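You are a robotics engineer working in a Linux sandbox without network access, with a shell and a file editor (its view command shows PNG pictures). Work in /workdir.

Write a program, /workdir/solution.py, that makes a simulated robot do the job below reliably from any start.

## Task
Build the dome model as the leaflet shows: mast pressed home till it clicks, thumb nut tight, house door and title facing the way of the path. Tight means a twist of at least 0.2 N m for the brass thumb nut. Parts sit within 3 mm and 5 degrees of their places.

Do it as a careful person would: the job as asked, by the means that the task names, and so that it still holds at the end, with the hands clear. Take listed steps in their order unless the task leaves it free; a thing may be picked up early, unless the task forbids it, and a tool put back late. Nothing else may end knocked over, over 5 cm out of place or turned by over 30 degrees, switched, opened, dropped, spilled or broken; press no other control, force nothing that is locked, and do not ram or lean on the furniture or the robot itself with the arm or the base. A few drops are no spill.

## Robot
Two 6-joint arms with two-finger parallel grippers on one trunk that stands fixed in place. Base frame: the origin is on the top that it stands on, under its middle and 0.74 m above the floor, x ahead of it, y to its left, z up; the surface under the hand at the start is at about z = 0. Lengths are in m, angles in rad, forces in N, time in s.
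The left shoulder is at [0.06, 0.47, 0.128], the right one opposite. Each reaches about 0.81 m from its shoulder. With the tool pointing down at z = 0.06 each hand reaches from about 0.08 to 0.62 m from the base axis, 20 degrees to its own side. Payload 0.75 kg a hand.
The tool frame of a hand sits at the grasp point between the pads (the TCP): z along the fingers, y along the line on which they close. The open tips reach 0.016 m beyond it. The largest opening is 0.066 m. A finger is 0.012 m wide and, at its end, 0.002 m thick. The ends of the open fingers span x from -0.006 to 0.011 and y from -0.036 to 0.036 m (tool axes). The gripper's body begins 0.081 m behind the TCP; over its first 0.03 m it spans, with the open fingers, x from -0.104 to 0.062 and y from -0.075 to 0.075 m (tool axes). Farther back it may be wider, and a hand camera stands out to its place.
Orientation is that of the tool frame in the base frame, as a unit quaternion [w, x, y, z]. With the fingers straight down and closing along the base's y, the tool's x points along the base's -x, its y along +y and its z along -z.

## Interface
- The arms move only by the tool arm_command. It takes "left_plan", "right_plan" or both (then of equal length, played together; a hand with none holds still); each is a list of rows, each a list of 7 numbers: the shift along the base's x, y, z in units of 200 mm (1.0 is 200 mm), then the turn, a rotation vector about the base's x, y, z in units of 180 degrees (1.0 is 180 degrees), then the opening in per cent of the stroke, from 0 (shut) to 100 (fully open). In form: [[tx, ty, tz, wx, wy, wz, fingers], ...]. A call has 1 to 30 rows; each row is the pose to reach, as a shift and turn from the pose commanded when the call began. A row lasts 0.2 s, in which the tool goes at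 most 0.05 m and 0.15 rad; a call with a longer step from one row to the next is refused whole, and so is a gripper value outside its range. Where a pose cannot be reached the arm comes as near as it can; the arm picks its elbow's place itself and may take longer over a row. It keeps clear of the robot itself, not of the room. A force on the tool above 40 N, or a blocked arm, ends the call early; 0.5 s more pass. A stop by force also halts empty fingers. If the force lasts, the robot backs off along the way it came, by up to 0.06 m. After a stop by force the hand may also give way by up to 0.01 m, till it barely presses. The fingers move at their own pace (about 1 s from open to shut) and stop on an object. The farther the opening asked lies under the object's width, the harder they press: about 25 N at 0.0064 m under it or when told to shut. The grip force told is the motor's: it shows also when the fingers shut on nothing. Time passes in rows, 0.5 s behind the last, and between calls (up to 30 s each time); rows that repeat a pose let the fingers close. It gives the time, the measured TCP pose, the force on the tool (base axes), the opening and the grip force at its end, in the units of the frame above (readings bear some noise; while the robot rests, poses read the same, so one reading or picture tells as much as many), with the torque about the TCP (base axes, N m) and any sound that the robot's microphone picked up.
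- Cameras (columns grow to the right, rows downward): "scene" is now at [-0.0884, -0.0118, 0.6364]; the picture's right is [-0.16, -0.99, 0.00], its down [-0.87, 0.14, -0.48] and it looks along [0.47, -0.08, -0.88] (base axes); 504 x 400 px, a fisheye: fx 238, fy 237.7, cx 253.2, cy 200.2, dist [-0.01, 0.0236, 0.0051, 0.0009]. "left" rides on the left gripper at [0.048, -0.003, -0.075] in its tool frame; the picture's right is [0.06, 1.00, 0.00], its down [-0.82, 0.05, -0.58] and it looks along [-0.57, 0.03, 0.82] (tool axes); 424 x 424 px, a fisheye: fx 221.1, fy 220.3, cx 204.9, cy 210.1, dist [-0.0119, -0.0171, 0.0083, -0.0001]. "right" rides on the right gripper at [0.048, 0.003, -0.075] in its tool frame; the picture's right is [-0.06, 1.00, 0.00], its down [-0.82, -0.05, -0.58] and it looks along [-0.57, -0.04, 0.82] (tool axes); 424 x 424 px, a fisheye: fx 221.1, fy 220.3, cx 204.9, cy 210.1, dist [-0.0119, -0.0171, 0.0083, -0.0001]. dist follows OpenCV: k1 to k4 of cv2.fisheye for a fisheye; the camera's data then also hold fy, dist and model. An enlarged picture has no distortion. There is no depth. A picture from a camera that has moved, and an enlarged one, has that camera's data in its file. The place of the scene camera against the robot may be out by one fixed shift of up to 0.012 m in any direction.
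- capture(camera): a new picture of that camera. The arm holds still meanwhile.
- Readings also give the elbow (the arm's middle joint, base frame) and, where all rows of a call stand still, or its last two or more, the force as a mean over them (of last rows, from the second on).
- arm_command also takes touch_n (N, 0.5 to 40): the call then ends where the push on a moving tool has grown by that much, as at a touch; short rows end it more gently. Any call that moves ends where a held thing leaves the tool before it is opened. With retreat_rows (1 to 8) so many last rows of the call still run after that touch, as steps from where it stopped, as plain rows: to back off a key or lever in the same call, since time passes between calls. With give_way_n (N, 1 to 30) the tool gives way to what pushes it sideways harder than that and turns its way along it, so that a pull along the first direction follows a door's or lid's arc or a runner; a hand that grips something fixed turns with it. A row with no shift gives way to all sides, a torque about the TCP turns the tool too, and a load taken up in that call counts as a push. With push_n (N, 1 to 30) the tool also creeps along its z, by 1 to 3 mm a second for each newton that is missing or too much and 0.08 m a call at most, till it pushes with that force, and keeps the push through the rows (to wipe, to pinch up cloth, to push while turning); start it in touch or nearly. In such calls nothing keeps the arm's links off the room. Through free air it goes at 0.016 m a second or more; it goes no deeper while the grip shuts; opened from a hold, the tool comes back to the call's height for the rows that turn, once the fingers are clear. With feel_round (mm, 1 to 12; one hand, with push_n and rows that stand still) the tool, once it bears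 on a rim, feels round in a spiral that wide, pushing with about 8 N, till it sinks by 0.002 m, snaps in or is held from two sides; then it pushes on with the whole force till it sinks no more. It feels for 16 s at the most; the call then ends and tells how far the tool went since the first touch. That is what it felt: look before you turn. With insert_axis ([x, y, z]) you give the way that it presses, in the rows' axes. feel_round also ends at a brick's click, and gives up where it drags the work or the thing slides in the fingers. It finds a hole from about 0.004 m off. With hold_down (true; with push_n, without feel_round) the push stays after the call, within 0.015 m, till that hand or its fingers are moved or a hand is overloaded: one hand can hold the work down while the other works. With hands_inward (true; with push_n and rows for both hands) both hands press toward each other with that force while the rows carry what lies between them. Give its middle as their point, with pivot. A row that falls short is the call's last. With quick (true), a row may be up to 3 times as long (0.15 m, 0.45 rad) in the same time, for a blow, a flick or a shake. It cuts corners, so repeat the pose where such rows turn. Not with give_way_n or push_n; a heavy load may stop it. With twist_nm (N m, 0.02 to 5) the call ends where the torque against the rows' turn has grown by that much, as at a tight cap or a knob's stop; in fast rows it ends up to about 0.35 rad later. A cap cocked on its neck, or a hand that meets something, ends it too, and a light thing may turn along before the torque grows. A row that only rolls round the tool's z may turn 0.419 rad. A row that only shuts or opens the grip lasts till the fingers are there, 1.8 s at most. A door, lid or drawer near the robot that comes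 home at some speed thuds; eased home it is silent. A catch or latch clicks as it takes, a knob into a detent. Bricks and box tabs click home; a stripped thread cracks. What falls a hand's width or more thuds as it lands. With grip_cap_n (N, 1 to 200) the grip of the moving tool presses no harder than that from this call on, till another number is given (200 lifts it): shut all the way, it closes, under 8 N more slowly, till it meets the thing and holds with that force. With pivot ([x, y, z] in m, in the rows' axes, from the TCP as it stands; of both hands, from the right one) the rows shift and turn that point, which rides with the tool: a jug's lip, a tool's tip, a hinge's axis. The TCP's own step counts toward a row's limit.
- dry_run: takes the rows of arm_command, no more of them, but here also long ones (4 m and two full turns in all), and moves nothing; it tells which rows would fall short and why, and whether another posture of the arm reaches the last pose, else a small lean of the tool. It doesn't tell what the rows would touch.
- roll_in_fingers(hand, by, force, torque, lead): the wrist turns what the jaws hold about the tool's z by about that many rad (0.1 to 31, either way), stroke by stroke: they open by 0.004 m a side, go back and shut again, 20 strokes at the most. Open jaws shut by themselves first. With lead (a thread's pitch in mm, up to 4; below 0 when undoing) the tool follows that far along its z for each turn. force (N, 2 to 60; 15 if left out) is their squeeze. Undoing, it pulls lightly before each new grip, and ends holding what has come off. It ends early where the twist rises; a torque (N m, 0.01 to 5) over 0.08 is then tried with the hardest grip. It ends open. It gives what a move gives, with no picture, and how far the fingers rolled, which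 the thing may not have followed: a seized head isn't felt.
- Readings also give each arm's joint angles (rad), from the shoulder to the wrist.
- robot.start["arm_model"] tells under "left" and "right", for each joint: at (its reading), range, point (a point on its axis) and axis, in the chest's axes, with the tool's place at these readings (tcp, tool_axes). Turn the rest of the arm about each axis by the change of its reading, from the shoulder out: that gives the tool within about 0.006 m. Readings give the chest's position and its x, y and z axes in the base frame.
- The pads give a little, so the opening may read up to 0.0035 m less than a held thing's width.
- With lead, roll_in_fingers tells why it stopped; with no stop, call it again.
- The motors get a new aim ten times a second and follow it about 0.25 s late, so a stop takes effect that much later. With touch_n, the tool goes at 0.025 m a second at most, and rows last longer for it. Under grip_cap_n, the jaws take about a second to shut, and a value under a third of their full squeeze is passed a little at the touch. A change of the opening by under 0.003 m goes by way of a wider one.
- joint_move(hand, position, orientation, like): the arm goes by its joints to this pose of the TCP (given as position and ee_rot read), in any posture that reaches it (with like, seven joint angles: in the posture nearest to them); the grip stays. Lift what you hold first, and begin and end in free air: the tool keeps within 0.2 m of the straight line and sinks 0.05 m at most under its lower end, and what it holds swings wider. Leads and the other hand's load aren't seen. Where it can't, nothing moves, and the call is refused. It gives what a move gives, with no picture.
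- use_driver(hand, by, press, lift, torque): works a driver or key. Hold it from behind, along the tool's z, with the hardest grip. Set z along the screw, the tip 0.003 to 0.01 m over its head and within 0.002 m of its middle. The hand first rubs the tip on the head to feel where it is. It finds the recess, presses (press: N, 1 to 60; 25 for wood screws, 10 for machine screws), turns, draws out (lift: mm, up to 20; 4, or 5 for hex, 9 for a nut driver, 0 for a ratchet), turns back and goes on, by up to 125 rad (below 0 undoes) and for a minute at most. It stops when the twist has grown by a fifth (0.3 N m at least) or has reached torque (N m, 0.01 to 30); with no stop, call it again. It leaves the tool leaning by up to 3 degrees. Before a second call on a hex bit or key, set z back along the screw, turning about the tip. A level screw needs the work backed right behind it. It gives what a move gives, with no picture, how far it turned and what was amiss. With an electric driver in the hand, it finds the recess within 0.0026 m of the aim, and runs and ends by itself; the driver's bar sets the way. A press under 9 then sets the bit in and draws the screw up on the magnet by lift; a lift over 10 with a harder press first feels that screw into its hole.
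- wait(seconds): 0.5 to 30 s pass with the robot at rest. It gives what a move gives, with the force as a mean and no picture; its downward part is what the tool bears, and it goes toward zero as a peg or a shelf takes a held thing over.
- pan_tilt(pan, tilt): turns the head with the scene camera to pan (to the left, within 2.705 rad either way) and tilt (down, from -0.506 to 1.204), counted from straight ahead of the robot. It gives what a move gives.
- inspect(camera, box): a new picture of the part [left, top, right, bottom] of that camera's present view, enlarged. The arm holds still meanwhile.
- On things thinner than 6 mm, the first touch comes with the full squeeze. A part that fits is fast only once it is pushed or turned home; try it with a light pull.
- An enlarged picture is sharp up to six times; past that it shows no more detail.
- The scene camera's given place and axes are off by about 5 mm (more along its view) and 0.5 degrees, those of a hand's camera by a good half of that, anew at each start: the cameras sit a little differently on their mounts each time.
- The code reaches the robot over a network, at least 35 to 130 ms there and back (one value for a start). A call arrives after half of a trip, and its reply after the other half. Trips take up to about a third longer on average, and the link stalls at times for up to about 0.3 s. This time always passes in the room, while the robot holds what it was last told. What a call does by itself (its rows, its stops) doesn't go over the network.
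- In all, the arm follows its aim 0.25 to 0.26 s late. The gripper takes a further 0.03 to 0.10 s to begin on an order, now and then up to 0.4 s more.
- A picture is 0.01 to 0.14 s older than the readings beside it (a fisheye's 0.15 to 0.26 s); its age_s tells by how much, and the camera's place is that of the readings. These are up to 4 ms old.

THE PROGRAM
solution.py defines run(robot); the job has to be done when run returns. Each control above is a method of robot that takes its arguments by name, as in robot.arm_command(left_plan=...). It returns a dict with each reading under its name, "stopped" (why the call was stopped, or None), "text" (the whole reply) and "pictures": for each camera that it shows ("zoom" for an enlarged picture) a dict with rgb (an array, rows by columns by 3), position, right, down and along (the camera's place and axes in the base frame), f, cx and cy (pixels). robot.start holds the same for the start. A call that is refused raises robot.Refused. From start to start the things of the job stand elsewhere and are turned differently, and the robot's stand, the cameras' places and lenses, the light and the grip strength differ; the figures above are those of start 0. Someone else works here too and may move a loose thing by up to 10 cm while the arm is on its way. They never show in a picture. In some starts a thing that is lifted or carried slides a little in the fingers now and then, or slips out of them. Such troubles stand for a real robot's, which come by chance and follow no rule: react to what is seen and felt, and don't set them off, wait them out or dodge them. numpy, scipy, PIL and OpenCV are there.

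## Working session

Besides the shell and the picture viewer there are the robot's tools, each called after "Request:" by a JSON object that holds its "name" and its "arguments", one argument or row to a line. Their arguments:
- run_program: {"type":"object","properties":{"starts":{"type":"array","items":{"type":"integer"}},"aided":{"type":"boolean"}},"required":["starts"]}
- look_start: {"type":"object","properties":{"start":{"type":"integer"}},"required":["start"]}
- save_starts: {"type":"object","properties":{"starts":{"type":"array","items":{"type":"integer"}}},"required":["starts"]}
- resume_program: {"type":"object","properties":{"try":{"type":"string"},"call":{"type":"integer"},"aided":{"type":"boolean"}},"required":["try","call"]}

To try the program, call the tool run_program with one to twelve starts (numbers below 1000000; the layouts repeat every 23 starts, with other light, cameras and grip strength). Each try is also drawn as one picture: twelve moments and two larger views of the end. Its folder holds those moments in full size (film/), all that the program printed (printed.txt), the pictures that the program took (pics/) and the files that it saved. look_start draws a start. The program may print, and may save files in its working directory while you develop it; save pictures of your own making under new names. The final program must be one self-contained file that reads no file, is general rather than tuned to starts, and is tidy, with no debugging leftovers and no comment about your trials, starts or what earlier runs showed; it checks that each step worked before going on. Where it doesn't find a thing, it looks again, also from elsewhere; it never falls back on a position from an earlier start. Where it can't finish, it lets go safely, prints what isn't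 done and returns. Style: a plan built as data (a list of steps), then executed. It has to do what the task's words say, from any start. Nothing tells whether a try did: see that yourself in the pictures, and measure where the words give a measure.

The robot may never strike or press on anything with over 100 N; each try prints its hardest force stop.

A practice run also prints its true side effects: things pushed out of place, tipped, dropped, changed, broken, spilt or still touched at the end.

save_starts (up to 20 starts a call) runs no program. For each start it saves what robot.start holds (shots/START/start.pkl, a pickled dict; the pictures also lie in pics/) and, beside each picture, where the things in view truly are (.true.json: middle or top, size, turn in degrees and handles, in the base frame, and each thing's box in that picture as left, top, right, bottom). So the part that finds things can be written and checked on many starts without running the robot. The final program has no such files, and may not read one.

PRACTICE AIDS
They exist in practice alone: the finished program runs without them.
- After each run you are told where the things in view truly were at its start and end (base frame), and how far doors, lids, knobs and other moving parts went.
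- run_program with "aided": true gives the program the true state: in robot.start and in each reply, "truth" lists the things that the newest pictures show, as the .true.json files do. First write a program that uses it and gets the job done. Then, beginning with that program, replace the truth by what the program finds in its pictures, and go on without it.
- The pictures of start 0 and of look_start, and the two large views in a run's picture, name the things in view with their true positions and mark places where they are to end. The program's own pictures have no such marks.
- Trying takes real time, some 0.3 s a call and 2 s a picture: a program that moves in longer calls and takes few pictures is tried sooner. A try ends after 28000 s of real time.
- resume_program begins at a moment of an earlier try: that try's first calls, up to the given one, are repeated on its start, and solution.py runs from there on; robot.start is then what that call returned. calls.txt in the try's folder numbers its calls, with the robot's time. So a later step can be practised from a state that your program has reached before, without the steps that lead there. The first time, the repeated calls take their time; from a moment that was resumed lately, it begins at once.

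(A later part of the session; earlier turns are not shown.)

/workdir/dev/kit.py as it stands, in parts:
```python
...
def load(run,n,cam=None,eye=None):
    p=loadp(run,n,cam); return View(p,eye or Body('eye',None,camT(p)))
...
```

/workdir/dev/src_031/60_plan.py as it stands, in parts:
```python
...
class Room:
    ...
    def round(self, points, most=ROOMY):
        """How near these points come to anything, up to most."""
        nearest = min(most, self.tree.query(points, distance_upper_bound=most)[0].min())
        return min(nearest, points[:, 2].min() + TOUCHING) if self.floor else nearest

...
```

```bash
cd /workdir; grep -E "wring|nut \[|heard|bear|PULLED|rolled|Error|TROUBLE|shut" runs/034_start32/trace.txt | sed -E 's/^\[([0-9]+) [0-9]+s\]/\1/; s/  +/ /g' | cut -c1-130
```

```text
4 nut [-0.7 -0.2 5.5] hand [-0.3 -0.3 25.4]
6 >> arm_command heard: snap
6 bear 0.0 [ 0. 0. -0.] [-2.0, -6.7, -0.6]
9 nut [ 0. 0. 4.4] hand [ 0.5 -0.1 24. ]
14 wring 0.08 [ 0. 3. 3. 1. 3. 4.]
36 near nut [ 0.1 0.3 -1.8 -0.7 0.4 0.5]
37 shut nut 26.0 [0]
38 bear 0.0 [ 0. 0. -0.] [-1.3, -3.6, 2.0]
41 nut [ 0.3 0.3 3.6] hand [ 0.2 -0. 22.1]
46 wring 0.07 [ 4. 2. 1. 2. 4. 1.]
52 >> arm_command heard: pop
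52 PULLED 6 [ 0. 0. 4.]
53 >> arm_command heard: snap
54 bear 0.0 [ 0. 0. -0.] [-3.3, -8.5, 2.5]
55 rolled [ 0. 0. -0.]
76 near nut [-0.5 -0.1 0.1 -0.2 0.2 -0. ]
77 shut nut 25.8 [0]
78 bear 0.0 [ 0. 0. -0.] [2.5, 7.5, 7.5]
81 nut [ 0.4 0.2 2.7] hand [ 0.1 -0.3 23.3]
87 wring 0.06 [ 4. 2. 1. 2. 5. 2. 2.]
93 >> arm_command heard: pop
93 PULLED 6 [-1. 0. 5.]
94 >> arm_command heard: snap
95 bear 0.0 [-1. 1. -0.] [-2.4, -6.2, 2.3]
96 rolled [ 0. 1. -0.]
119 near nut [-0.9 0.2 0.4 -0.6 0.3 0. ]
120 shut nut 25.8 [0]
121 bear 0.0 [ 0. 1. -0.] [1.5, 0.5, 6.7]
124 nut [ 0.7 0.2 1.8] hand [ 0.3 -0.1 22.6]
142 wring 0.05 [ 5. 2. 3. 7. 0. 0. 3. 6. 4. 2. 1. 2. 0. 2. 5. 5. 6. 1. 2.]
148 >> arm_command heard: pop
148 PULLED 6 [-1. 0. 6.]
149 >> arm_command heard: snap
150 bear 0.0 [-1. 0. -0.] [-1.9, -4.0, 7.2]
151 rolled [-1. 0. -0.]
173 near nut [-1.2 -0.5 -0.5 -0.5 0.2 -0.3]
174 shut nut 25.9 [0]
175 bear 0.0 [-1. 0. -0.] [-2.8, -3.2, 2.4]
178 nut [ 0.7 0.2 1.1] hand [-0. -0.7 21. ]
199 wring 0.04 [ 7. 0. 3. 5. 2. 2. 8. 2. 6. 2. 4. 4. 2. 2. 7. 7. 15. 18. 15. 20. 20. 18.]
205 >> arm_command heard: pop
205 PULLED 6 [ 0. 0. 6.]
206 >> arm_command heard: snap
207 bear 0.0 [ 0. 0. -0.] [-2.4, -6.0, 4.6]
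208 rolled [ 0. 0. -0.]
229 near nut [-0.8 -0. -0.1 -0.7 0.6 0. ]
230 shut nut 25.9 [0]
231 bear 0.0 [ 0. 0. -0.] [-0.2, -3.8, 0.1]
234 nut [ 0.8 -0. 0.2] hand [ 0.3 -0.6 20.7]
240 wring 0.04 [ 20. 14. 15. 18. 20. 26. 19.]
246 >> arm_command heard: pop
246 PULLED 6 [ 0. 0. 5.]
247 >> arm_command heard: snap
248 bear 0.0 [ 0. 0. -0.] [-0.4, -0.1, 8.7]
249 rolled [ 0. 0. -0.]
271 near nut [-0.5 0.1 -0. -0.6 0.4 0.4]
272 shut nut 25.9 [0]
273 bear 0.0 [ 0. 0. -0.] [-1.7, -4.2, 5.0]
276 nut [ 0.8 0.3 0.3] hand [ 0.6 -0.2 20.3]
282 wring 0.04 [ 26. 10. 15. 14. 22. 22. 19.]
289 >> arm_command heard: pop
289 PULLED 7 [ 0. 0. 2.]
290 >> arm_command heard: snap
291 bear 0.0 [ 0. 0. -0.] [-2.8, -8.3, 3.7]
292 rolled [ 0. 0. -0.]
312 near nut [-0.3 0.4 -0.2 -0.6 0.1 0.4]
313 shut nut 26.2 [0]
314 bear 0.0 [ 0. 0. -0.] [0.7, 1.4, 9.5]
317 nut [ 0.9 0.4 0.1] hand [ 0.9 0.1 20.2]
323 wring 0.04 [ 22. 13.5 12.5 6.5 6.5 21.5 25.5]
330 >> arm_command heard: pop
330 PULLED 7 [ 0. 0. 4.]
332 >> arm_command heard: snap
332 bear 0.0 [ 0. 0. -0.] [0.7, -1.5, 10.4]
333 rolled [ 0. 0. -0.]
353 near nut [-0.3 0.1 -1.3 -1.2 0.4 0.2]
354 shut nut 26.0 [0]
355 bear 0.0 [ 0. 0. -0.] [1.0, 2.0, 6.0]
358 nut [ 0.8 0.1 0.1] hand [ 1.1 0.2 18.9]
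364 wring 0.05 [ 25.5 8. 12. 14. 18. 17. 15. ]
384 near nut [-1.3 0. 0.7 -0.8 0. 0.4]
385 shut nut 26.0 [0]
386 bear 0.0 [ 0. 0. -0.] [-2.7, -5.2, 3.6]
389 nut [ 0.9 0.3 0.1] hand [-0.1 -0.8 21.1]
395 wring 0.04 [ 18. 14.5 14.5 5.5 5.5 19.5 24.5]
402 >> arm_command heard: pop
402 PULLED 7 [-1. 0. 2.]
404 >> arm_command heard: snap
404 bear 0.0 [ 0. 1. -0.] [-0.2, -1.6, 9.3]
405 rolled [ 0. 1. -0.]
425 near nut [-0.8 0.3 -0.6 -1.1 0.5 -0. ]
426 shut nut 26.0 [0]
427 bear 0.0 [ 0. 1. -0.] [0.1, -2.1, 6.8]
430 nut [ 0.9 0.3 0.1] hand [ 0.7 -0.1 20.1]
436 wring 0.05 [ 24.5 9. 15. 18. 16. 20. 22. ]
443 >> arm_command heard: pop
443 PULLED 7 [-1. 0. 1.]
445 >> arm_command heard: snap
445 bear 0.0 [ 0. 0. -0.] [-1.1, -3.1, 11.8]
446 rolled [ 0. 0. -0.]
```

```bash
cd /workdir && for s in 28 64 27 57 24 25 32 35 42 44 49; do echo "== $s $(python - <<E
import pickle,numpy as np
L=pickle.load(open('runs/031_start$s/log.pkl','rb'))[0]
print([round(float(np.percentile([r[s+'_grip_force'] for _,_,_,r in L if s+'_grip_force' in r and 0.024<r[s+'_finger_gap']<0.028 and r[s+'_grip_force']>5] or [0],50))) for s in('left','right')])
E
)"; grep -B1 -E "wring" runs/031_start$s/trace.txt | grep -E "wring|nut" | sed -E 's/^\[([0-9]+) [0-9]+s\]//; s/  +/ /g; s/\. / /g' | paste - - | tail -n +6 | sed -E 's/(wring [0-9.]+ \[).*(( [0-9.]+){8}\s*\])/\1\2/' | cut -c1-140; done
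```

```text
== 28 [27, 27]
 nut [-0 0.3 3 0.5] hand [-0.1 1.1 23.7]	 wring 0.08 [ 4 1 3 1 5 2.]
 nut [-0.1 0.3 2.1 0.6] hand [-0.2 0.5 21.6]	 wring 0.08 [ 0 3 1 3 3 0 6 3.]
 nut [ 0 0.3 1.3 0.6] hand [-0 -0.2 22.1]	 wring 0.08 [ 12 9 19 13 14 15 12 19.]
 nut [-0 0.3 0.7 0.2] hand [-0 -0.6 19.5]	 wring 0.08 [ 19 13 10 8 13 17 17.]
 nut [-0.1 0.3 0.6 0.5] hand [-0.2 1.2 22.3]	 wring 0.08 [ 17 13.5 10.5 3.5 9.5 22.5 18.5]
 nut [-0.1 0.5 0.6 0.3] hand [-0.1 -0.3 20.1]	 wring 0.08 [ 22.5 15 10 3 6 21 21 ]
 nut [-0 0.6 0.6 0.4] hand [ 0.1 -0.2 20.9]	 wring 0.08 [ 21 20.5 9.5 5.5 17.5 22.5 31.5]
 nut [ 0.1 0.3 0.7 0.5] hand [ 0.1 -0.8 18.8]	 wring 0.07 [ 31.5 19 27 20 19 16 20 ]
== 64 [0, 23]
 nut [-0.1 -0.1 2.9 1 ] hand [ 0.1 -0.2 21.7]	 wring 0.1 [ 11 3 1 2 2 2.]
 nut [-0.1 -0 2.1 0.8] hand [ 0 0.1 21.1]	 wring 0.09 [ 1 1 2 1 1 2 1 1.]
 nut [ 0 0 1.2 1 ] hand [ 0.6 -0.7 20.4]	 wring 0.08 [ 4.5 7.5 11.5 15.5 7.5 13.5 12.5 23.5]
 nut [-0.1 0.1 0.5 1 ] hand [-0 -0.1 20.3]	 wring 0.08 [ 23.5 18 20 18 6 15 10 ]
 nut [-0.1 0.1 0.4 0.8] hand [ 0.4 -0.6 21.7]	 wring 0.08 [ 20 10 19 16 13 6 5.]
 nut [-0.1 0.1 0.4 1 ] hand [ 0.9 -0.9 20.7]	 wring 0.08 [ 19 11 19 17 14 6 6.]
 nut [-0.1 0.1 0.3 1 ] hand [ 0.4 -0.5 21.2]	 wring 0.08 [ 19 8 20 13 15 10 4.]
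 nut [-0.2 0.1 0.4 1 ] hand [ 0.5 -0.5 20.1]	 wring 0.08 [ 20 6 16 16 12 6 4.]
 nut [-0.1 0.1 0.3 1 ] hand [ 0.3 -0.6 21.2]	 wring 0.08 [ 16 3 22 17 17 9 2.]
 nut [-0.2 0.1 0.3 0.9] hand [ 0.4 -0.6 21.3]	 wring 0.08 [ 22 3 16 20 22 15 1.]
 nut [-0.1 -0.1 0.2 0.9] hand [ 0.3 -0.5 19.6]	 wring 0.08 [ 22 3 13 17 18 11 9.]
 nut [-0 0 0.2 1.1] hand [ 0.5 -0.8 20.2]	 wring 0.08 [ 18 4 10 19 12 11 7.]
 nut [-0.2 0 0.2 0.9] hand [ 0.3 -0.6 19.5]	 wring 0.08 [ 19 6 10 19 18 16 6.]
 nut [-0.4 -0 0.2 1 ] hand [-0.5 0 20.9]	 wring 0.08 [ 19 4 11 24 21 14 13.]
 nut [-0.1 0 0.3 0.8] hand [ 0.6 -1 22.3]	 wring 0.08 [ 24 6 6 17 15 13 10.]
 nut [-0.1 0.1 0.3 0.8] hand [ 0.4 -0.4 21 ]	 wring 0.08 [ 17 8 4 19 16 12 15.]
 nut [-0.1 0.1 0.2 1.1] hand [ 0.1 -0 20.2]	 wring 0.08 [ 19 4 0 17 21 13 7.]
 nut [-0.2 0.1 0.1 0.9] hand [ 0.3 -0.3 20.8]	 wring 0.08 [ 21 9 1 17 19 17 10.]
 nut [-0.2 0.1 0.3 0.9] hand [ 0.7 -0.8 19.9]	 wring 0.08 [ 19 13 3 13 17 13 12.]
 nut [-0.2 0.1 0.2 1 ] hand [ 0.6 -1 20.7]	 wring 0.08 [ 17 10 3 16 22 17 9.]
== 27 [33, 33]
 nut [-0 0.1 3.3 0.2] hand [-0.1 -0.4 25.8]	 wring 0.1 [ 2 5.5 5.5 1.5 0.5 0.5]
 nut [-0.1 0.2 2.4 0.1] hand [-0.2 -0.7 20.5]	 wring 0.09 [ 4 6 0 4 3 3 1 4 ]
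 nut [ 0 0.2 1.8 0.3] hand [-0 -0.9 22 ]	 wring 0.1 [ 9.5 10.5 19.5 25.5 23.5 29.5 34.5 16.5]
 nut [-0.1 0 1.1 0.1] hand [-0.1 -1 22.4]	 wring 0.09 [ 34.5 15 11 22 31 2 17 ]
== 57 [0, 31]
 nut [-0.2 0 2.5 0.8] hand [ 0.7 0.7 24.2]	 wring 0.06 [ 0.5 1.5 1.5 4.5 3.5 0.5 5.5 4.5]
 nut [-0.3 0 1.6 0.9] hand [-0.8 -0.1 24.5]	 wring 0.06 [ 5 3 3 4 4 0 0 6 ]
 nut [-0.4 0 0.6 0.9] hand [ 0.3 0.6 21.5]	 wring 0.06 [ 8.5 12.5 11.5 16.5 25.5 23.5 23.5 20.5]
 nut [-0.4 0 -0.1 0.9] hand [ 0.1 0.4 22.7]	 wring 0.06 [ 25.5 6 24 22 22 23 22 ]
 nut [-0.3 0.1 -0.1 0.7] hand [ 0.2 0.6 18.7]	 wring 0.06 [ 24 17.5 2.5 17.5 27.5 24.5 13.5]
 nut [-0.3 0.2 -0.2 0.8] hand [-0.3 0.6 19.7]	 wring 0.06 [ 27.5 13 5 14 29 27 22 ]
== 24 [0, 30]
 nut [-0.2 -0.1 2.3 0.9] hand [ 0.8 0.9 22.8]	 wring 0.06 [ 0.5 1.5 0.5 2.5 0.5 0.5 2.5 1.5]
 nut [-0.1 -0 1.6 0.7] hand [ 1 1.1 20.2]	 wring 0.06 [ 1 1 5 2 1 0 3 1 ]
 nut [-0.1 0 0.7 0.8] hand [ 1.1 1.1 19.5]	 wring 0.06 [ 8 22 20 22 23 7 13 20.]
 nut [-0.1 -0 -0 0.4] hand [ 0.4 0.8 20.8]	 wring 0.06 [ 23 20 17 11 11 24 33.]
 nut [-0.2 0 0 0.4] hand [ 1.3 1.3 20.3]	 wring 0.06 [ 33 23 23 17 11 15 20.]
 nut [-0.1 -0.1 -0.2 0.5] hand [ 0.9 0.8 20.2]	 wring 0.06 [ 23 23 26 18 26 21 17.]
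== 25 [0, 33]
 nut [ 0.1 0 2.9 1 ] hand [ 0.1 0.1 25.8]	 wring 0.08 [ 5 0 0 2 2 2.]
 nut [ 0.2 -0 1.9 0.8] hand [ 0.5 0.3 21 ]	 wring 0.08 [ 2 2 3 0 4 1 1 0.]
 nut [ 0.2 0.1 1.1 0.7] hand [ 1.5 1.3 21.5]	 wring 0.08 [ 8 13 11 19 21 25 31 24.]
 nut [ 0 -0.2 0.4 0.7] hand [ 0.2 -0.1 22.9]	 wring 0.08 [ 31 10 23 35 33 15 17.]
== 32 [0, 22]
 wring 0.06 [ 5 2 4 4 1 3.]	 nut [ 1 0.1 2.8 0.7] hand [ 0.4 0.1 23.2]
 wring 0.06 [ 4 2 4 1 2 3.]	 nut [ 0.8 0.1 2 0.8] hand [ 0.7 0.4 23.1]
 wring 0.06 [ 4 14 22 21 26 23 22 10.]	 nut [-0.5 0 1.5 0.8] hand [ 0.7 0.7 20.8]
 wring 0.06 [ 26 13 15 10 14 24 33.]	 nut [ 0.3 -0.2 1.7 0.6] hand [ 0.2 -0.1 21.9]
 wring 0.06 [ 33 25 23 12 9 16 31.]	
== 35 [0, 33]
 nut [-0.1 -0.3 2.5 0.6] hand [-0.6 0.4 24.6]	 wring 0.05 [ 2 2 6 5 3 3 2 0.]
 nut [ 0 -0.3 1.6 0.5] hand [ 0 -0.5 22.4]	 wring 0.07 [ 4 4 3 5 4 3 1 2.]
 nut [-0.1 -0.4 0.7 0.3] hand [ 0 -0.4 22.7]	 wring 0.06 [ 7 19 17 23 27 28 23 14.]
 nut [ 0.1 -0.3 0.1 0.5] hand [-0 -0.2 18.7]	 wring 0.07 [ 28 18 12 10 23 26 18.]
 nut [-0.1 -0.3 -0.1 0.6] hand [ 0 -0.6 20.2]	 wring 0.06 [ 26 22.5 11.5 8.5 23.5 33.5 28.5]
== 42 [33, 33]
 nut [ 0 -0.2 3.2 0.5] hand [-0 -0.1 23 ]	 wring 0.09 [ 4 2 1 1 5 0.]
 nut [ 0.1 -0.1 2.4 0.4] hand [ 0.2 0.8 22.5]	 wring 0.09 [ 0 1 4 2 1 1 4 2.]
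 nut [ 0 -0.2 1.6 0.5] hand [ 0.1 0.1 24 ]	 wring 0.08 [ 4 13 14 16 16 20 28 30.]
 nut [ 0.1 -0.2 1 0.3] hand [ 0 -0.3 20.9]	 wring 0.09 [ 30 31 30 29 22 18 25.]
== 44 [0, 33]
 nut [-0.1 0 2.9 0.5] hand [ 0.6 -0.3 22.3]	 wring 0.06 [ 5 4 4 3 3 4.]
 nut [-0.2 -0 2 0.4] hand [ 0.4 -0.5 22.6]	 wring 0.06 [ 6 3 4 3 8 2 4 3.]
 nut [-0.2 -0.1 1 0.7] hand [ 0.4 -0.5 23 ]	 wring 0.06 [ 6 17 21 24 26 23 21 22.]
 nut [-0.1 0.1 0.4 0.5] hand [ 0.2 0.2 19.6]	 wring 0.06 [ 26 16 12 14 34 37 27.]
== 49 [0, 29]
 wring 0.06 [ 4 0.5 4.5 4.5 2.5 5.5]	 nut [ 0.5 -0.7 2.8 0.4] hand [ 0.9 -0.9 25.3]
 wring 0.05 [ 5.5 3 6 3 6 7 ]	 nut [-0.2 -0.8 1.8 0.1] hand [-0.2 -0.5 22.2]
 wring 0.05 [ 7 13 11 23 22 26 33 27.]	 nut [ 0.2 -0.9 1.2 0.4] hand [ 0.1 -0.8 22.2]
 wring 0.05 [ 33 11 28 34 34 30 10.]	
```

```bash
cd /workdir; ls; wc -l src/*.py; cat src/50_rig.py
```

```text
__pycache__
dev
pics
runs
shots
solution.py
src
start0
v
   120 src/10_geometry.py
    92 src/20_shapes.py
   123 src/25_parts.py
    97 src/27_kinds.py
   256 src/30_fit.py
   128 src/35_find.py
    94 src/37_fallen.py
    79 src/40_kinematics.py
   250 src/45_arm.py
   323 src/50_rig.py
   283 src/60_plan.py
   428 src/70_work.py
    40 src/80_steps.py
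  2313 total


# ---------------------------------------------------------------- what is where

ON_TABLE, ROUGHLY, ASKEW = spread(1.5, 0.15, 0.04, 0.4), spread(6, 1.2, 1, 5), spread(4, 3, 12, 8)
LOOSE, SEATED, FAST = spread(2.5, 1.5, 1.5, 4), spread(0.7, 1.5, 1.5, 2.5), spread(0.1, 0.1, 0.15, 0.2)
IN_FINGERS = np.diag([2.5 * MM, 0.4 * MM, 2.5 * MM, 1.2 * DEG, 4 * DEG, 1.1 * DEG]) ** 2
STANDS = {BOARD: 20 * MM, RACK: 9 * MM, HOLDER: 9 * MM}
Sighting = collections.namedtuple("Sighting", "merit support score T")
Snapshot = collections.namedtuple("Snapshot", "view poses")


class Thing(Body):
    """A body of a known kind.

    known: it has been found. fast: it can no longer be lifted. missed_at: where a close look has not shown it.
    twin_lead: by how many points of its edges the last looks have favoured its twin.
    """

    def __init__(self, name, kind, T=None, parent=None):
        super().__init__(name, kind.shape, T, parent)
        self.kind, self.known, self.fast, self.missed_at, self.twin_lead = kind, False, False, [], 0

    @property
    def middle(self):
        return apply(self.world, self.kind.middle)

    def bears(self, point):
        """Whether the point lies over this thing."""
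        local, points = apply(inv(self.world), point), self.shape.points
        return ((local > points.min(0)) & (local < points.max(0)))[:2].all()

    def loosely(self, cov):
        """The covariance in its own axes of a spread that is meant about its middle, in upright axes."""
        return spread_about(pose(self.world[:3, :3].T, self.kind.middle), cov)

    def settle(self):
        """Lays a loose thing level where it is nearly so, and keeps it out of the table."""
        for up in (self.T[:3, :3] @ rest[2, :3] for rest in self.kind.rests):
            if angle_between(up, UP) < 5 * DEG:
                self.T = pose(swing(up, UP) @ self.T[:3, :3], self.middle) @ shift(*-self.kind.middle)
        self.T = shift(z=max(0, -apply(self.T, self.shape.points)[:, 2].min())) @ self.T


class Rig:
    """The robot, and what its cameras have told of the things round it; latched: the mast's catch was last heard to take."""

    def __init__(self, robot, things):
        self.robot, self.things = robot, things
        self.latched, self.views, self.outset, self.latest = False, [], None, None
        self.arms = [Arm(self, side) for side in ("left", "right")]
        self.camera = Camera(self, "scene")
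        self.stand = Body("robot", Shape(stand_faces([arm.link.shoulder for arm in self.arms])))
        for arm in self.arms:
            self.true_up_camera(arm)

    def call(self, name, **arguments):
        try:
            reply = getattr(self.robot, name)(**arguments)
        except self.robot.Refused as refusal:
            raise Trouble(f"{name} was refused: {refusal}") from refusal
        for sound in re.findall("snap|click|pop", str(reply.get("heard"))):
            self.latched = sound != "pop"
        if "left_position" in reply:
            for arm in self.arms:
                arm.read(reply)
        return reply

    def other(self, arm):
        return self.arms[arm is self.arms[0]]

    def holder_of(self, thing):
        return next((arm for arm in self.arms if arm.held is thing), None)

    def known(self):
        return [thing for thing in self.things if thing.known]

    def riders(self, thing):
        """The things that stand in or on this one."""
        return [other for other in self.things if thing in other.chain()[1:]]

    def scene(self):
        return self.known() + [body for arm in self.arms for body in (arm.hand, *arm.fingers.values())]

    def slack(self, thing):
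        """How far a thing may be from where it was last seen."""
        if thing.kind in STANDS:
            return ON_TABLE
        if self.holder_of(thing):
            return spread_about(inv(thing.T) @ shift(*PAD), IN_FINGERS)
        return FAST if thing.fast and thing.kind is MAST else SEATED if thing.parent else thing.loosely(LOOSE)

    def fit(self, views, wanted, free, needed, least=0.4, **options):
        """A fit that is kept only where it bears out the needed bodies; the hands that took part learn from it."""
        arms = [arm for arm in self.arms if any(arm.hand in body.chain() for body in wanted + [v.eye for v in views])]
        free = {**{arm.hand: arm.doubt() for arm in arms}, **free}
        before = [body.T for body in free]
        fit = Fit(views, wanted, free, self.scene(), **options)
        missed = [body for body in needed if fit.support(body) < least]
        trace_fit(self, fit, views, before, missed)
        if missed:
            for body, T in zip(free, before):
                body.T = T
        else:
            for arm in arms:
                arm.learn(fit.doubt(arm.hand))
        return missed

    def look(self, arm, needed, focus, also=()):
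        """Looks with all three cameras and sets the poses right; it is trouble if a needed thing is not there."""
        views = [arm.camera.whole(), self.camera.close_up(focus), self.other(arm).camera.close_up(focus)]
        self.views = views = [view for view in views if view]
        stands = [stand for stand in self.stands() if norm(stand.at - focus.mean(0)) < 0.35]
        wanted = list(dict.fromkeys([*needed, *also, *stands]))
        free = {thing: self.slack(thing) for thing in wanted}
        missed = (self.fit(views, wanted, free, needed, reaches=(14, 7, 4))
                  and self.fit(views, wanted, {thing: 6 * cov for thing, cov in free.items()}, needed, reaches=(36, 12, 4), tries=20))
        if missed == [arm.held]:
            believed = arm.held.T
            self.find_in_fingers(arm.held)
            missed = self.fit(views, wanted, free, needed, 0.5, reaches=(14, 7, 4))
            arm.held.T = believed if missed else arm.held.T
        if missed:
            missed[0].missed_at.append(missed[0].middle)
            raise Trouble(f"the {missed[0].name} is not where it was")
        part = needed[0]
        if part.kind in FRONTS and self.is_reversed(part):
            part.T = part.T @ turn_z(np.pi)
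            raise Trouble(f"the {part.name} faces the other way")
        if part.kind in TWINS and part.parent in (None, arm.hand) and self.is_twin(part):
            part.T, part.twin_lead = part.T @ TWINS[part.kind], 0
            raise Trouble(f"the {part.name} is turned otherwise")

    def is_twin(self, thing):
        """Whether the last few looks have borne out the edges of the thing's twin clearly better than its own."""
        T = thing.T
        for turn, sign in ((np.eye(4), -1), (TWINS[thing.kind], 1)):
            thing.T = T @ turn
            thing.twin_lead += sign * np.where(Fit(self.views, [thing], {thing: FAST}, self.scene(), (4,)).hit, 1, -1).sum()
        thing.T, thing.twin_lead = T, max(0, thing.twin_lead)
        return thing.twin_lead > 20

    def tones_on(self, view, T, points):
        """The tones that the view shows at points of a wall which faces toward -y at this pose, if it shows them."""
        to_eye = inv(view.eye.world)
        tris = np.concatenate([apply(to_eye @ body.world, body.shape.tris) for body in self.scene() if body is not view.eye.parent])
        points = apply(to_eye @ T, points)
        pixels, free = view.project(points), first_hits(tris, unit(points))[0] > np.linalg.norm(points, axis=1) - 1.5 * MM
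        shown = view.inside(pixels) & free & (unit(points) @ (to_eye @ T)[:3, 1] > 0.25)
        return tone(view.colours(pixels[shown])) if shown.mean() > 0.5 else None

    def is_reversed(self, thing):
        """Whether the newest views show the thing's front where its back should be, or the other way round."""
        (*patches, judge), votes = FRONTS[thing.kind], 0
        for view, (turn, sign) in itertools.product(self.views, ((0, 1), (np.pi, -1))):
            tones = [self.tones_on(view, thing.world @ turn_z(turn), patch) for patch in patches]
            if all(patch is not None for patch in tones):
                votes += sign * judge(*tones)
        return votes < 0

    def find_in_fingers(self, part):
        """Tries in the newest views whether a held part has swung or slid between the pads."""
        def tried(T):
            part.T = T
            fit = Fit(self.views, [part], {part: self.slack(part)}, self.scene(), (14, 7, 4))
            return fit.support(part) ** 2 * fit.hit.sum(), part.T

        poses = [shift(*PAD + slid * UP) @ turn_y(angle * DEG) @ shift(*-PAD) @ part.T
                 for angle in range(-90, 91, 15) for slid in (0, 8 * MM)]
        part.T = max(map(tried, poses), key=FIRST)[1]

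    def still_there(self, thing):
        """Checks with the scene camera that a thing is about where it was, unless a close look has just denied it."""
        if not thing.parent and any(norm(place - thing.middle) < MM for place in thing.missed_at):
            return False
        group, close = [thing] + self.riders(thing), self.camera.close_up(ball(thing.middle, 1.3 * thing.kind.radius))
        slack = self.slack(thing) if thing.parent else thing.loosely(4 * ON_TABLE if thing.kind in STANDS else ROUGHLY)
        least = 0.45 if thing.parent and not thing.missed_at else 0.6
        return close and not self.fit([close], group, {thing: slack}, [thing], least, reaches=(16, 8, 4))

    def snapshot(self):
        return Snapshot(self.camera.whole(), {body: body.world for body in self.scene()})

    def is_scenery(self, thing, T):
        """Whether what is taken for the thing at this pose has been there from the outset, when the thing was elsewhere."""
        was = self.outset and self.outset.poses.get(thing)
        if was is None or norm(apply(was, thing.kind.middle) - apply(T, thing.kind.middle)) < 0.7 * thing.kind.radius:
            return False
        pixels = self.latest.view.pixels(apply(T, thing.shape.cloud()))
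        return at_pixels(changes(self.outset.view, self.latest.view), pixels).mean() < 0.3

    def true_up_camera(self, arm):
        """Finds how a hand's camera sits on its mount, from the fingers in its picture."""
        eye, tips = arm.camera.eye, Body("fingertips", T=shift(z=16 * MM), parent=arm.hand)
        eye.attach(tips)
        Fit([arm.camera.lens], list(arm.fingers.values()), {tips: spread(3, 3, 0.8, 0.8)}, reaches=(20, 10, 5, 3), tries=12)
        eye.attach(arm.hand)

    def true_up_scene(self, board):
        """Sets the scene camera's pose so that the board lies flat on the table."""
        corners = apply(board.world, rectangle(130, 110, 0) * MM)
        views = [self.camera.close_up(ball(corner, 0.1)) for corner in corners]
        if self.fit(views, [board], {board: ROUGHLY}, [board], reaches=(12, 6, 3)):
            raise Trouble("the board is not seen clearly")
        flat = shift(*board.at[:2], STANDS[BOARD]) @ turn_z(heading(board.T[:, 0]))
        self.camera.eye.T, board.T = flat @ inv(board.T) @ self.camera.eye.T, flat

    def stands(self):
        return [thing for thing in self.known() if thing.kind in STANDS]

    def level_at(self, point, thing):
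        if thing.kind in STANDS:
            return 0.0
        return next((STANDS[stand.kind] for stand in self.stands() if stand.bears(point)), 0.0)

    def covers(self, thing):
        """The triangles of known things that hide the thing or may be taken for it; flat ground is not among them."""
        covers = [np.zeros((0, 3, 3))]
        for other in self.known():
            tris = apply(other.world, other.shape.tris)
            if thing.kind not in STANDS and (other.kind in STANDS or other.kind is LEAFLET):
                high = tris[..., 2].mean(1) > 0.7 * thing.kind.height + 0.02 * (other.kind in STANDS)
                tris = tris[high | (other.shape.paints == PAINT["orange"]).all(1)]
            covers.append(tris)
        return np.concatenate(covers)

    def sightings(self, thing, camera, view, doubt):
        """Searches the camera's whole view for the thing, and tries the likeliest places close up, one by one."""
        kind, group = thing.kind, [thing] + self.riders(thing)
        balance, covers = white_balance(view), self.covers(thing)

        def fitted(close, score, T, cov=doubt):
            thing.attach(None, T)
            fit = Fit([close], group, {thing: thing.loosely(cov)}, self.scene(), (20, 8, 4))
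            support = fit.hit.sum() / (len(fit.hit) + 8)
            misses = sum(norm(place - thing.middle) < 20 * MM for place in thing.missed_at)
            return Sighting(support + 0.7 * score - 0.15 * misses, support, score, thing.T)

        search = Search(view, balance, group, covers)
        rough = [max((found[0] for found in search.guesses(spot, self.level_at(spot, thing))), key=FIRST)
                 for spot in search.spots(7)]
        for _, T in sorted(rough, key=FIRST, reverse=True)[:4]:
            spot = apply(T, kind.middle)
            close = camera.close_up(ball(spot, 1.4 * kind.radius))
            if close:
                search = Search(close, balance * exposure(view, close), group, covers)
                best = max((fitted(close, *guess) for found in search.guesses(spot, self.level_at(spot, thing))
                            for guess in distinct(found, 6 // len(kind.lies))), key=FIRST)
                if kind.pinches and kind not in STANDS and best.support < 0.75 and best.score > 0.5:
                    askew = fitted(close, best.score, fitted(close, best.score, best.T, ASKEW).T, ASKEW)
                    best = askew if askew.support > best.support + 0.1 else best
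                beside = [best.T @ shift(y=side * 34 * MM) for side in (1, -1) if kind is RACK]
                yield max([best] + [fitted(close, best.score, T) for T in beside], key=FIRST)

    def find(self, thing, camera, view, doubt=ROUGHLY):
        """Sets the thing, with what stands in it, where the camera shows it; tells whether it does."""
        group, parent, best = [thing] + self.riders(thing), thing.parent, Sighting(0, 0, 0, thing.world)
        for member in group:
            member.known = False
        for seen in self.sightings(thing, camera, view, doubt):
            trace("find", thing.name, thing.middle / MM, round(heading(seen.T[:, 0]) / DEG), seen.T[2, :3], f'{seen.support:.2f}/{seen.score:.2f}')
            if seen.support > 0.55 and seen.score > 0.2 and seen.merit > 0.78 and not self.is_scenery(thing, seen.T):
                best = max(best, seen, key=FIRST)
            if best.merit > 1.1:
                break
        thing.attach(None if best.merit else parent, best.T)
        for member in group:
            member.known = best.merit > 0
        return thing.known

    def change_since(self, earlier, part, paints):
        """The map of what is new in the latest snapshot (below zero: it cannot tell), and where the part is likeliest."""
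        view = self.latest.view
        new = changes(earlier.view, view)
        new[silhouette(view, apply(earlier.poses[part], part.shape.tris), 2)] = -1
        heat = np.where(new < 0, 0.15, np.maximum(new - 0.3, 0))
        for body, shot in itertools.product(set(self.scene()) - set(self.things), (earlier, self.latest)):
            hidden = silhouette(view, apply(shot.poses[body], body.shape.tris), 10)
            new[hidden], heat[hidden] = -1, 0
        tones, ground = tone(view.smooth * white_balance(view)), view.on_level(np.indices(view.size).T, 0.03)
        heat *= np.max([likeness(tones, paint) for paint in paints if paint.sum() > 120], axis=0)
        heat *= np.exp(-np.linalg.norm((ground - part.middle)[..., :2], axis=-1) / 0.3) * (np.abs(ground[..., 1]) < 0.62)
        width = 0.6 * part.kind.radius * view.focal[0] / 0.7
        return new, ground.reshape(-1, 3)[cv2.GaussianBlur(heat, (0, 0), width).argmax()]

    def find_fallen(self, part, earlier):
        """Searches with all three cameras for the part where the scene has changed since the earlier snapshot."""
        view, aspects, kind, before = self.latest.view, Aspects(part.kind), part.kind, (part.parent, part.T)
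        new, spot = self.change_since(earlier, part, aspects.paints)
        close = self.camera.close_up(ball(spot, 1.8 * kind.radius + 0.01))
        if not close:
            return False
        witnesses = [Witness(close, white_balance(view) * exposure(view, close), aspects.paints, self.scene(),
                             lambda pixels: at_pixels(new, view.project(close.rays(pixels))))]
        for side in (arm.camera.whole() for arm in self.arms):
            self.fit([side], self.stands(), {}, [], reaches=(24, 10, 4))
            witnesses.append(Witness(side, white_balance(side), aspects.paints, self.scene()))
        sharp = witnesses[0].sharp.max(0)
        good = np.argwhere(sharp >= sharp.max() - 0.5 * abs(sharp.max()))[:, ::-1] * witnesses[0].step
        places = np.vstack([close.on_level(good, z) for z in np.arange(0, 0.16, 0.01)])
        found = distinct(aspects.likeliest(witnesses, places), 8)
        trace_dbg(witnesses, found)
        views = [close] + [arm.camera.close_up(ball(apply(found[0][1], kind.middle), 1.4 * kind.radius)) for arm in self.arms]
        views, sightings = [view for view in views if view], []
        for score, T in found + [(0, earlier.poses[part])]:
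            part.attach(None, T)
            for _ in range(2):
                fit = Fit(views, [part], {part: part.loosely(ASKEW)}, self.scene(), (20, 8, 4))
            sightings.append(Sighting(fit.support(part) + 0.2 * score / max(found[0][0], 0.1), fit.support(part), score, part.T))
            trace("fallen", part.name, part.middle / MM, part.T[2, :3], f'{fit.support(part):.2f}/{score:.2f}', fit.hit.sum())
        best = max(sightings, key=FIRST)
        part.known = best.support > 0.6
        part.parent, part.T = (None, best.T) if part.known else before
        return part.known


def distinct(found, count):
    """The first few of these scored poses that are turned differently."""
    kept = []
    for score, T in found:
        if len(kept) < count and all(norm(rotvec(inv(T) @ other)) > 0.3 for _, other in kept):
            kept.append((score, T))
    return kept
```

```bash
cd /workdir; cat src/80_steps.py
```

```text
# ---------------------------------------------------------------- the plan, in the leaflet's order

# seats: where on its base the part may end; waits: other sockets in which it may stand on its way there.
Step = collections.namedtuple("Step", "part base seats finish waits", defaults=[Builder.let_go, ()])

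# The leaflet's stages; within one stage the order is free.
PLAN = [
    [Step("house", "board", [mm(*HOUSE_AT)])],
    [Step("mast", "board", [mm()], Builder.press_home)],
    [Step("hub", "mast", [mm(z=112.8)])],
    [Step(f"rib {k + 1}", "board", [turn_z(angle * DEG) @ mm(RIB_RADIUS) for angle in RIB_ANGLES]) for k in range(8)],
    [Step("disc", "mast", [mm(z=131.4)])],
    [Step("nut", "mast", [mm(z=138.6)], Builder.screw_down)],
    [Step("ring", "board", [mm(z=100.4)])],
    [Step("red tree", "board", [mm(*RED_TREE_AT)], waits=[mm(*place) for place in GREEN_TREES_AT]),
     *(Step(f"green tree {k}", "board", [mm(*place) for place in GREEN_TREES_AT]) for k in (1, 2)),
     Step("title", "board", [mm(*TITLE_AT)])],
]


def build(builder):
    """Works through the stages and, hands clear, checks the parts that lie loose; returns the steps left undone."""
    for done, steps in enumerate(PLAN, 1):
        for _ in range(ROUNDS):
            steps = [step for step in steps if not builder.carry_out(step)]
        if steps:
            return sum(PLAN[done:], steps)
    builder.clear_hands()
    return [step for step in PLAN[-2] + PLAN[-1] if not (builder.still_holds(step) or builder.carry_out(step))]


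def main(builder):
    undone = build(builder)
    builder.clear_hands()
    if undone:
        print(f"Not done: {', '.join(step.part for step in undone)}. The last trouble: {builder.trouble}.")
    else:
        print("The dome model is built.")
```

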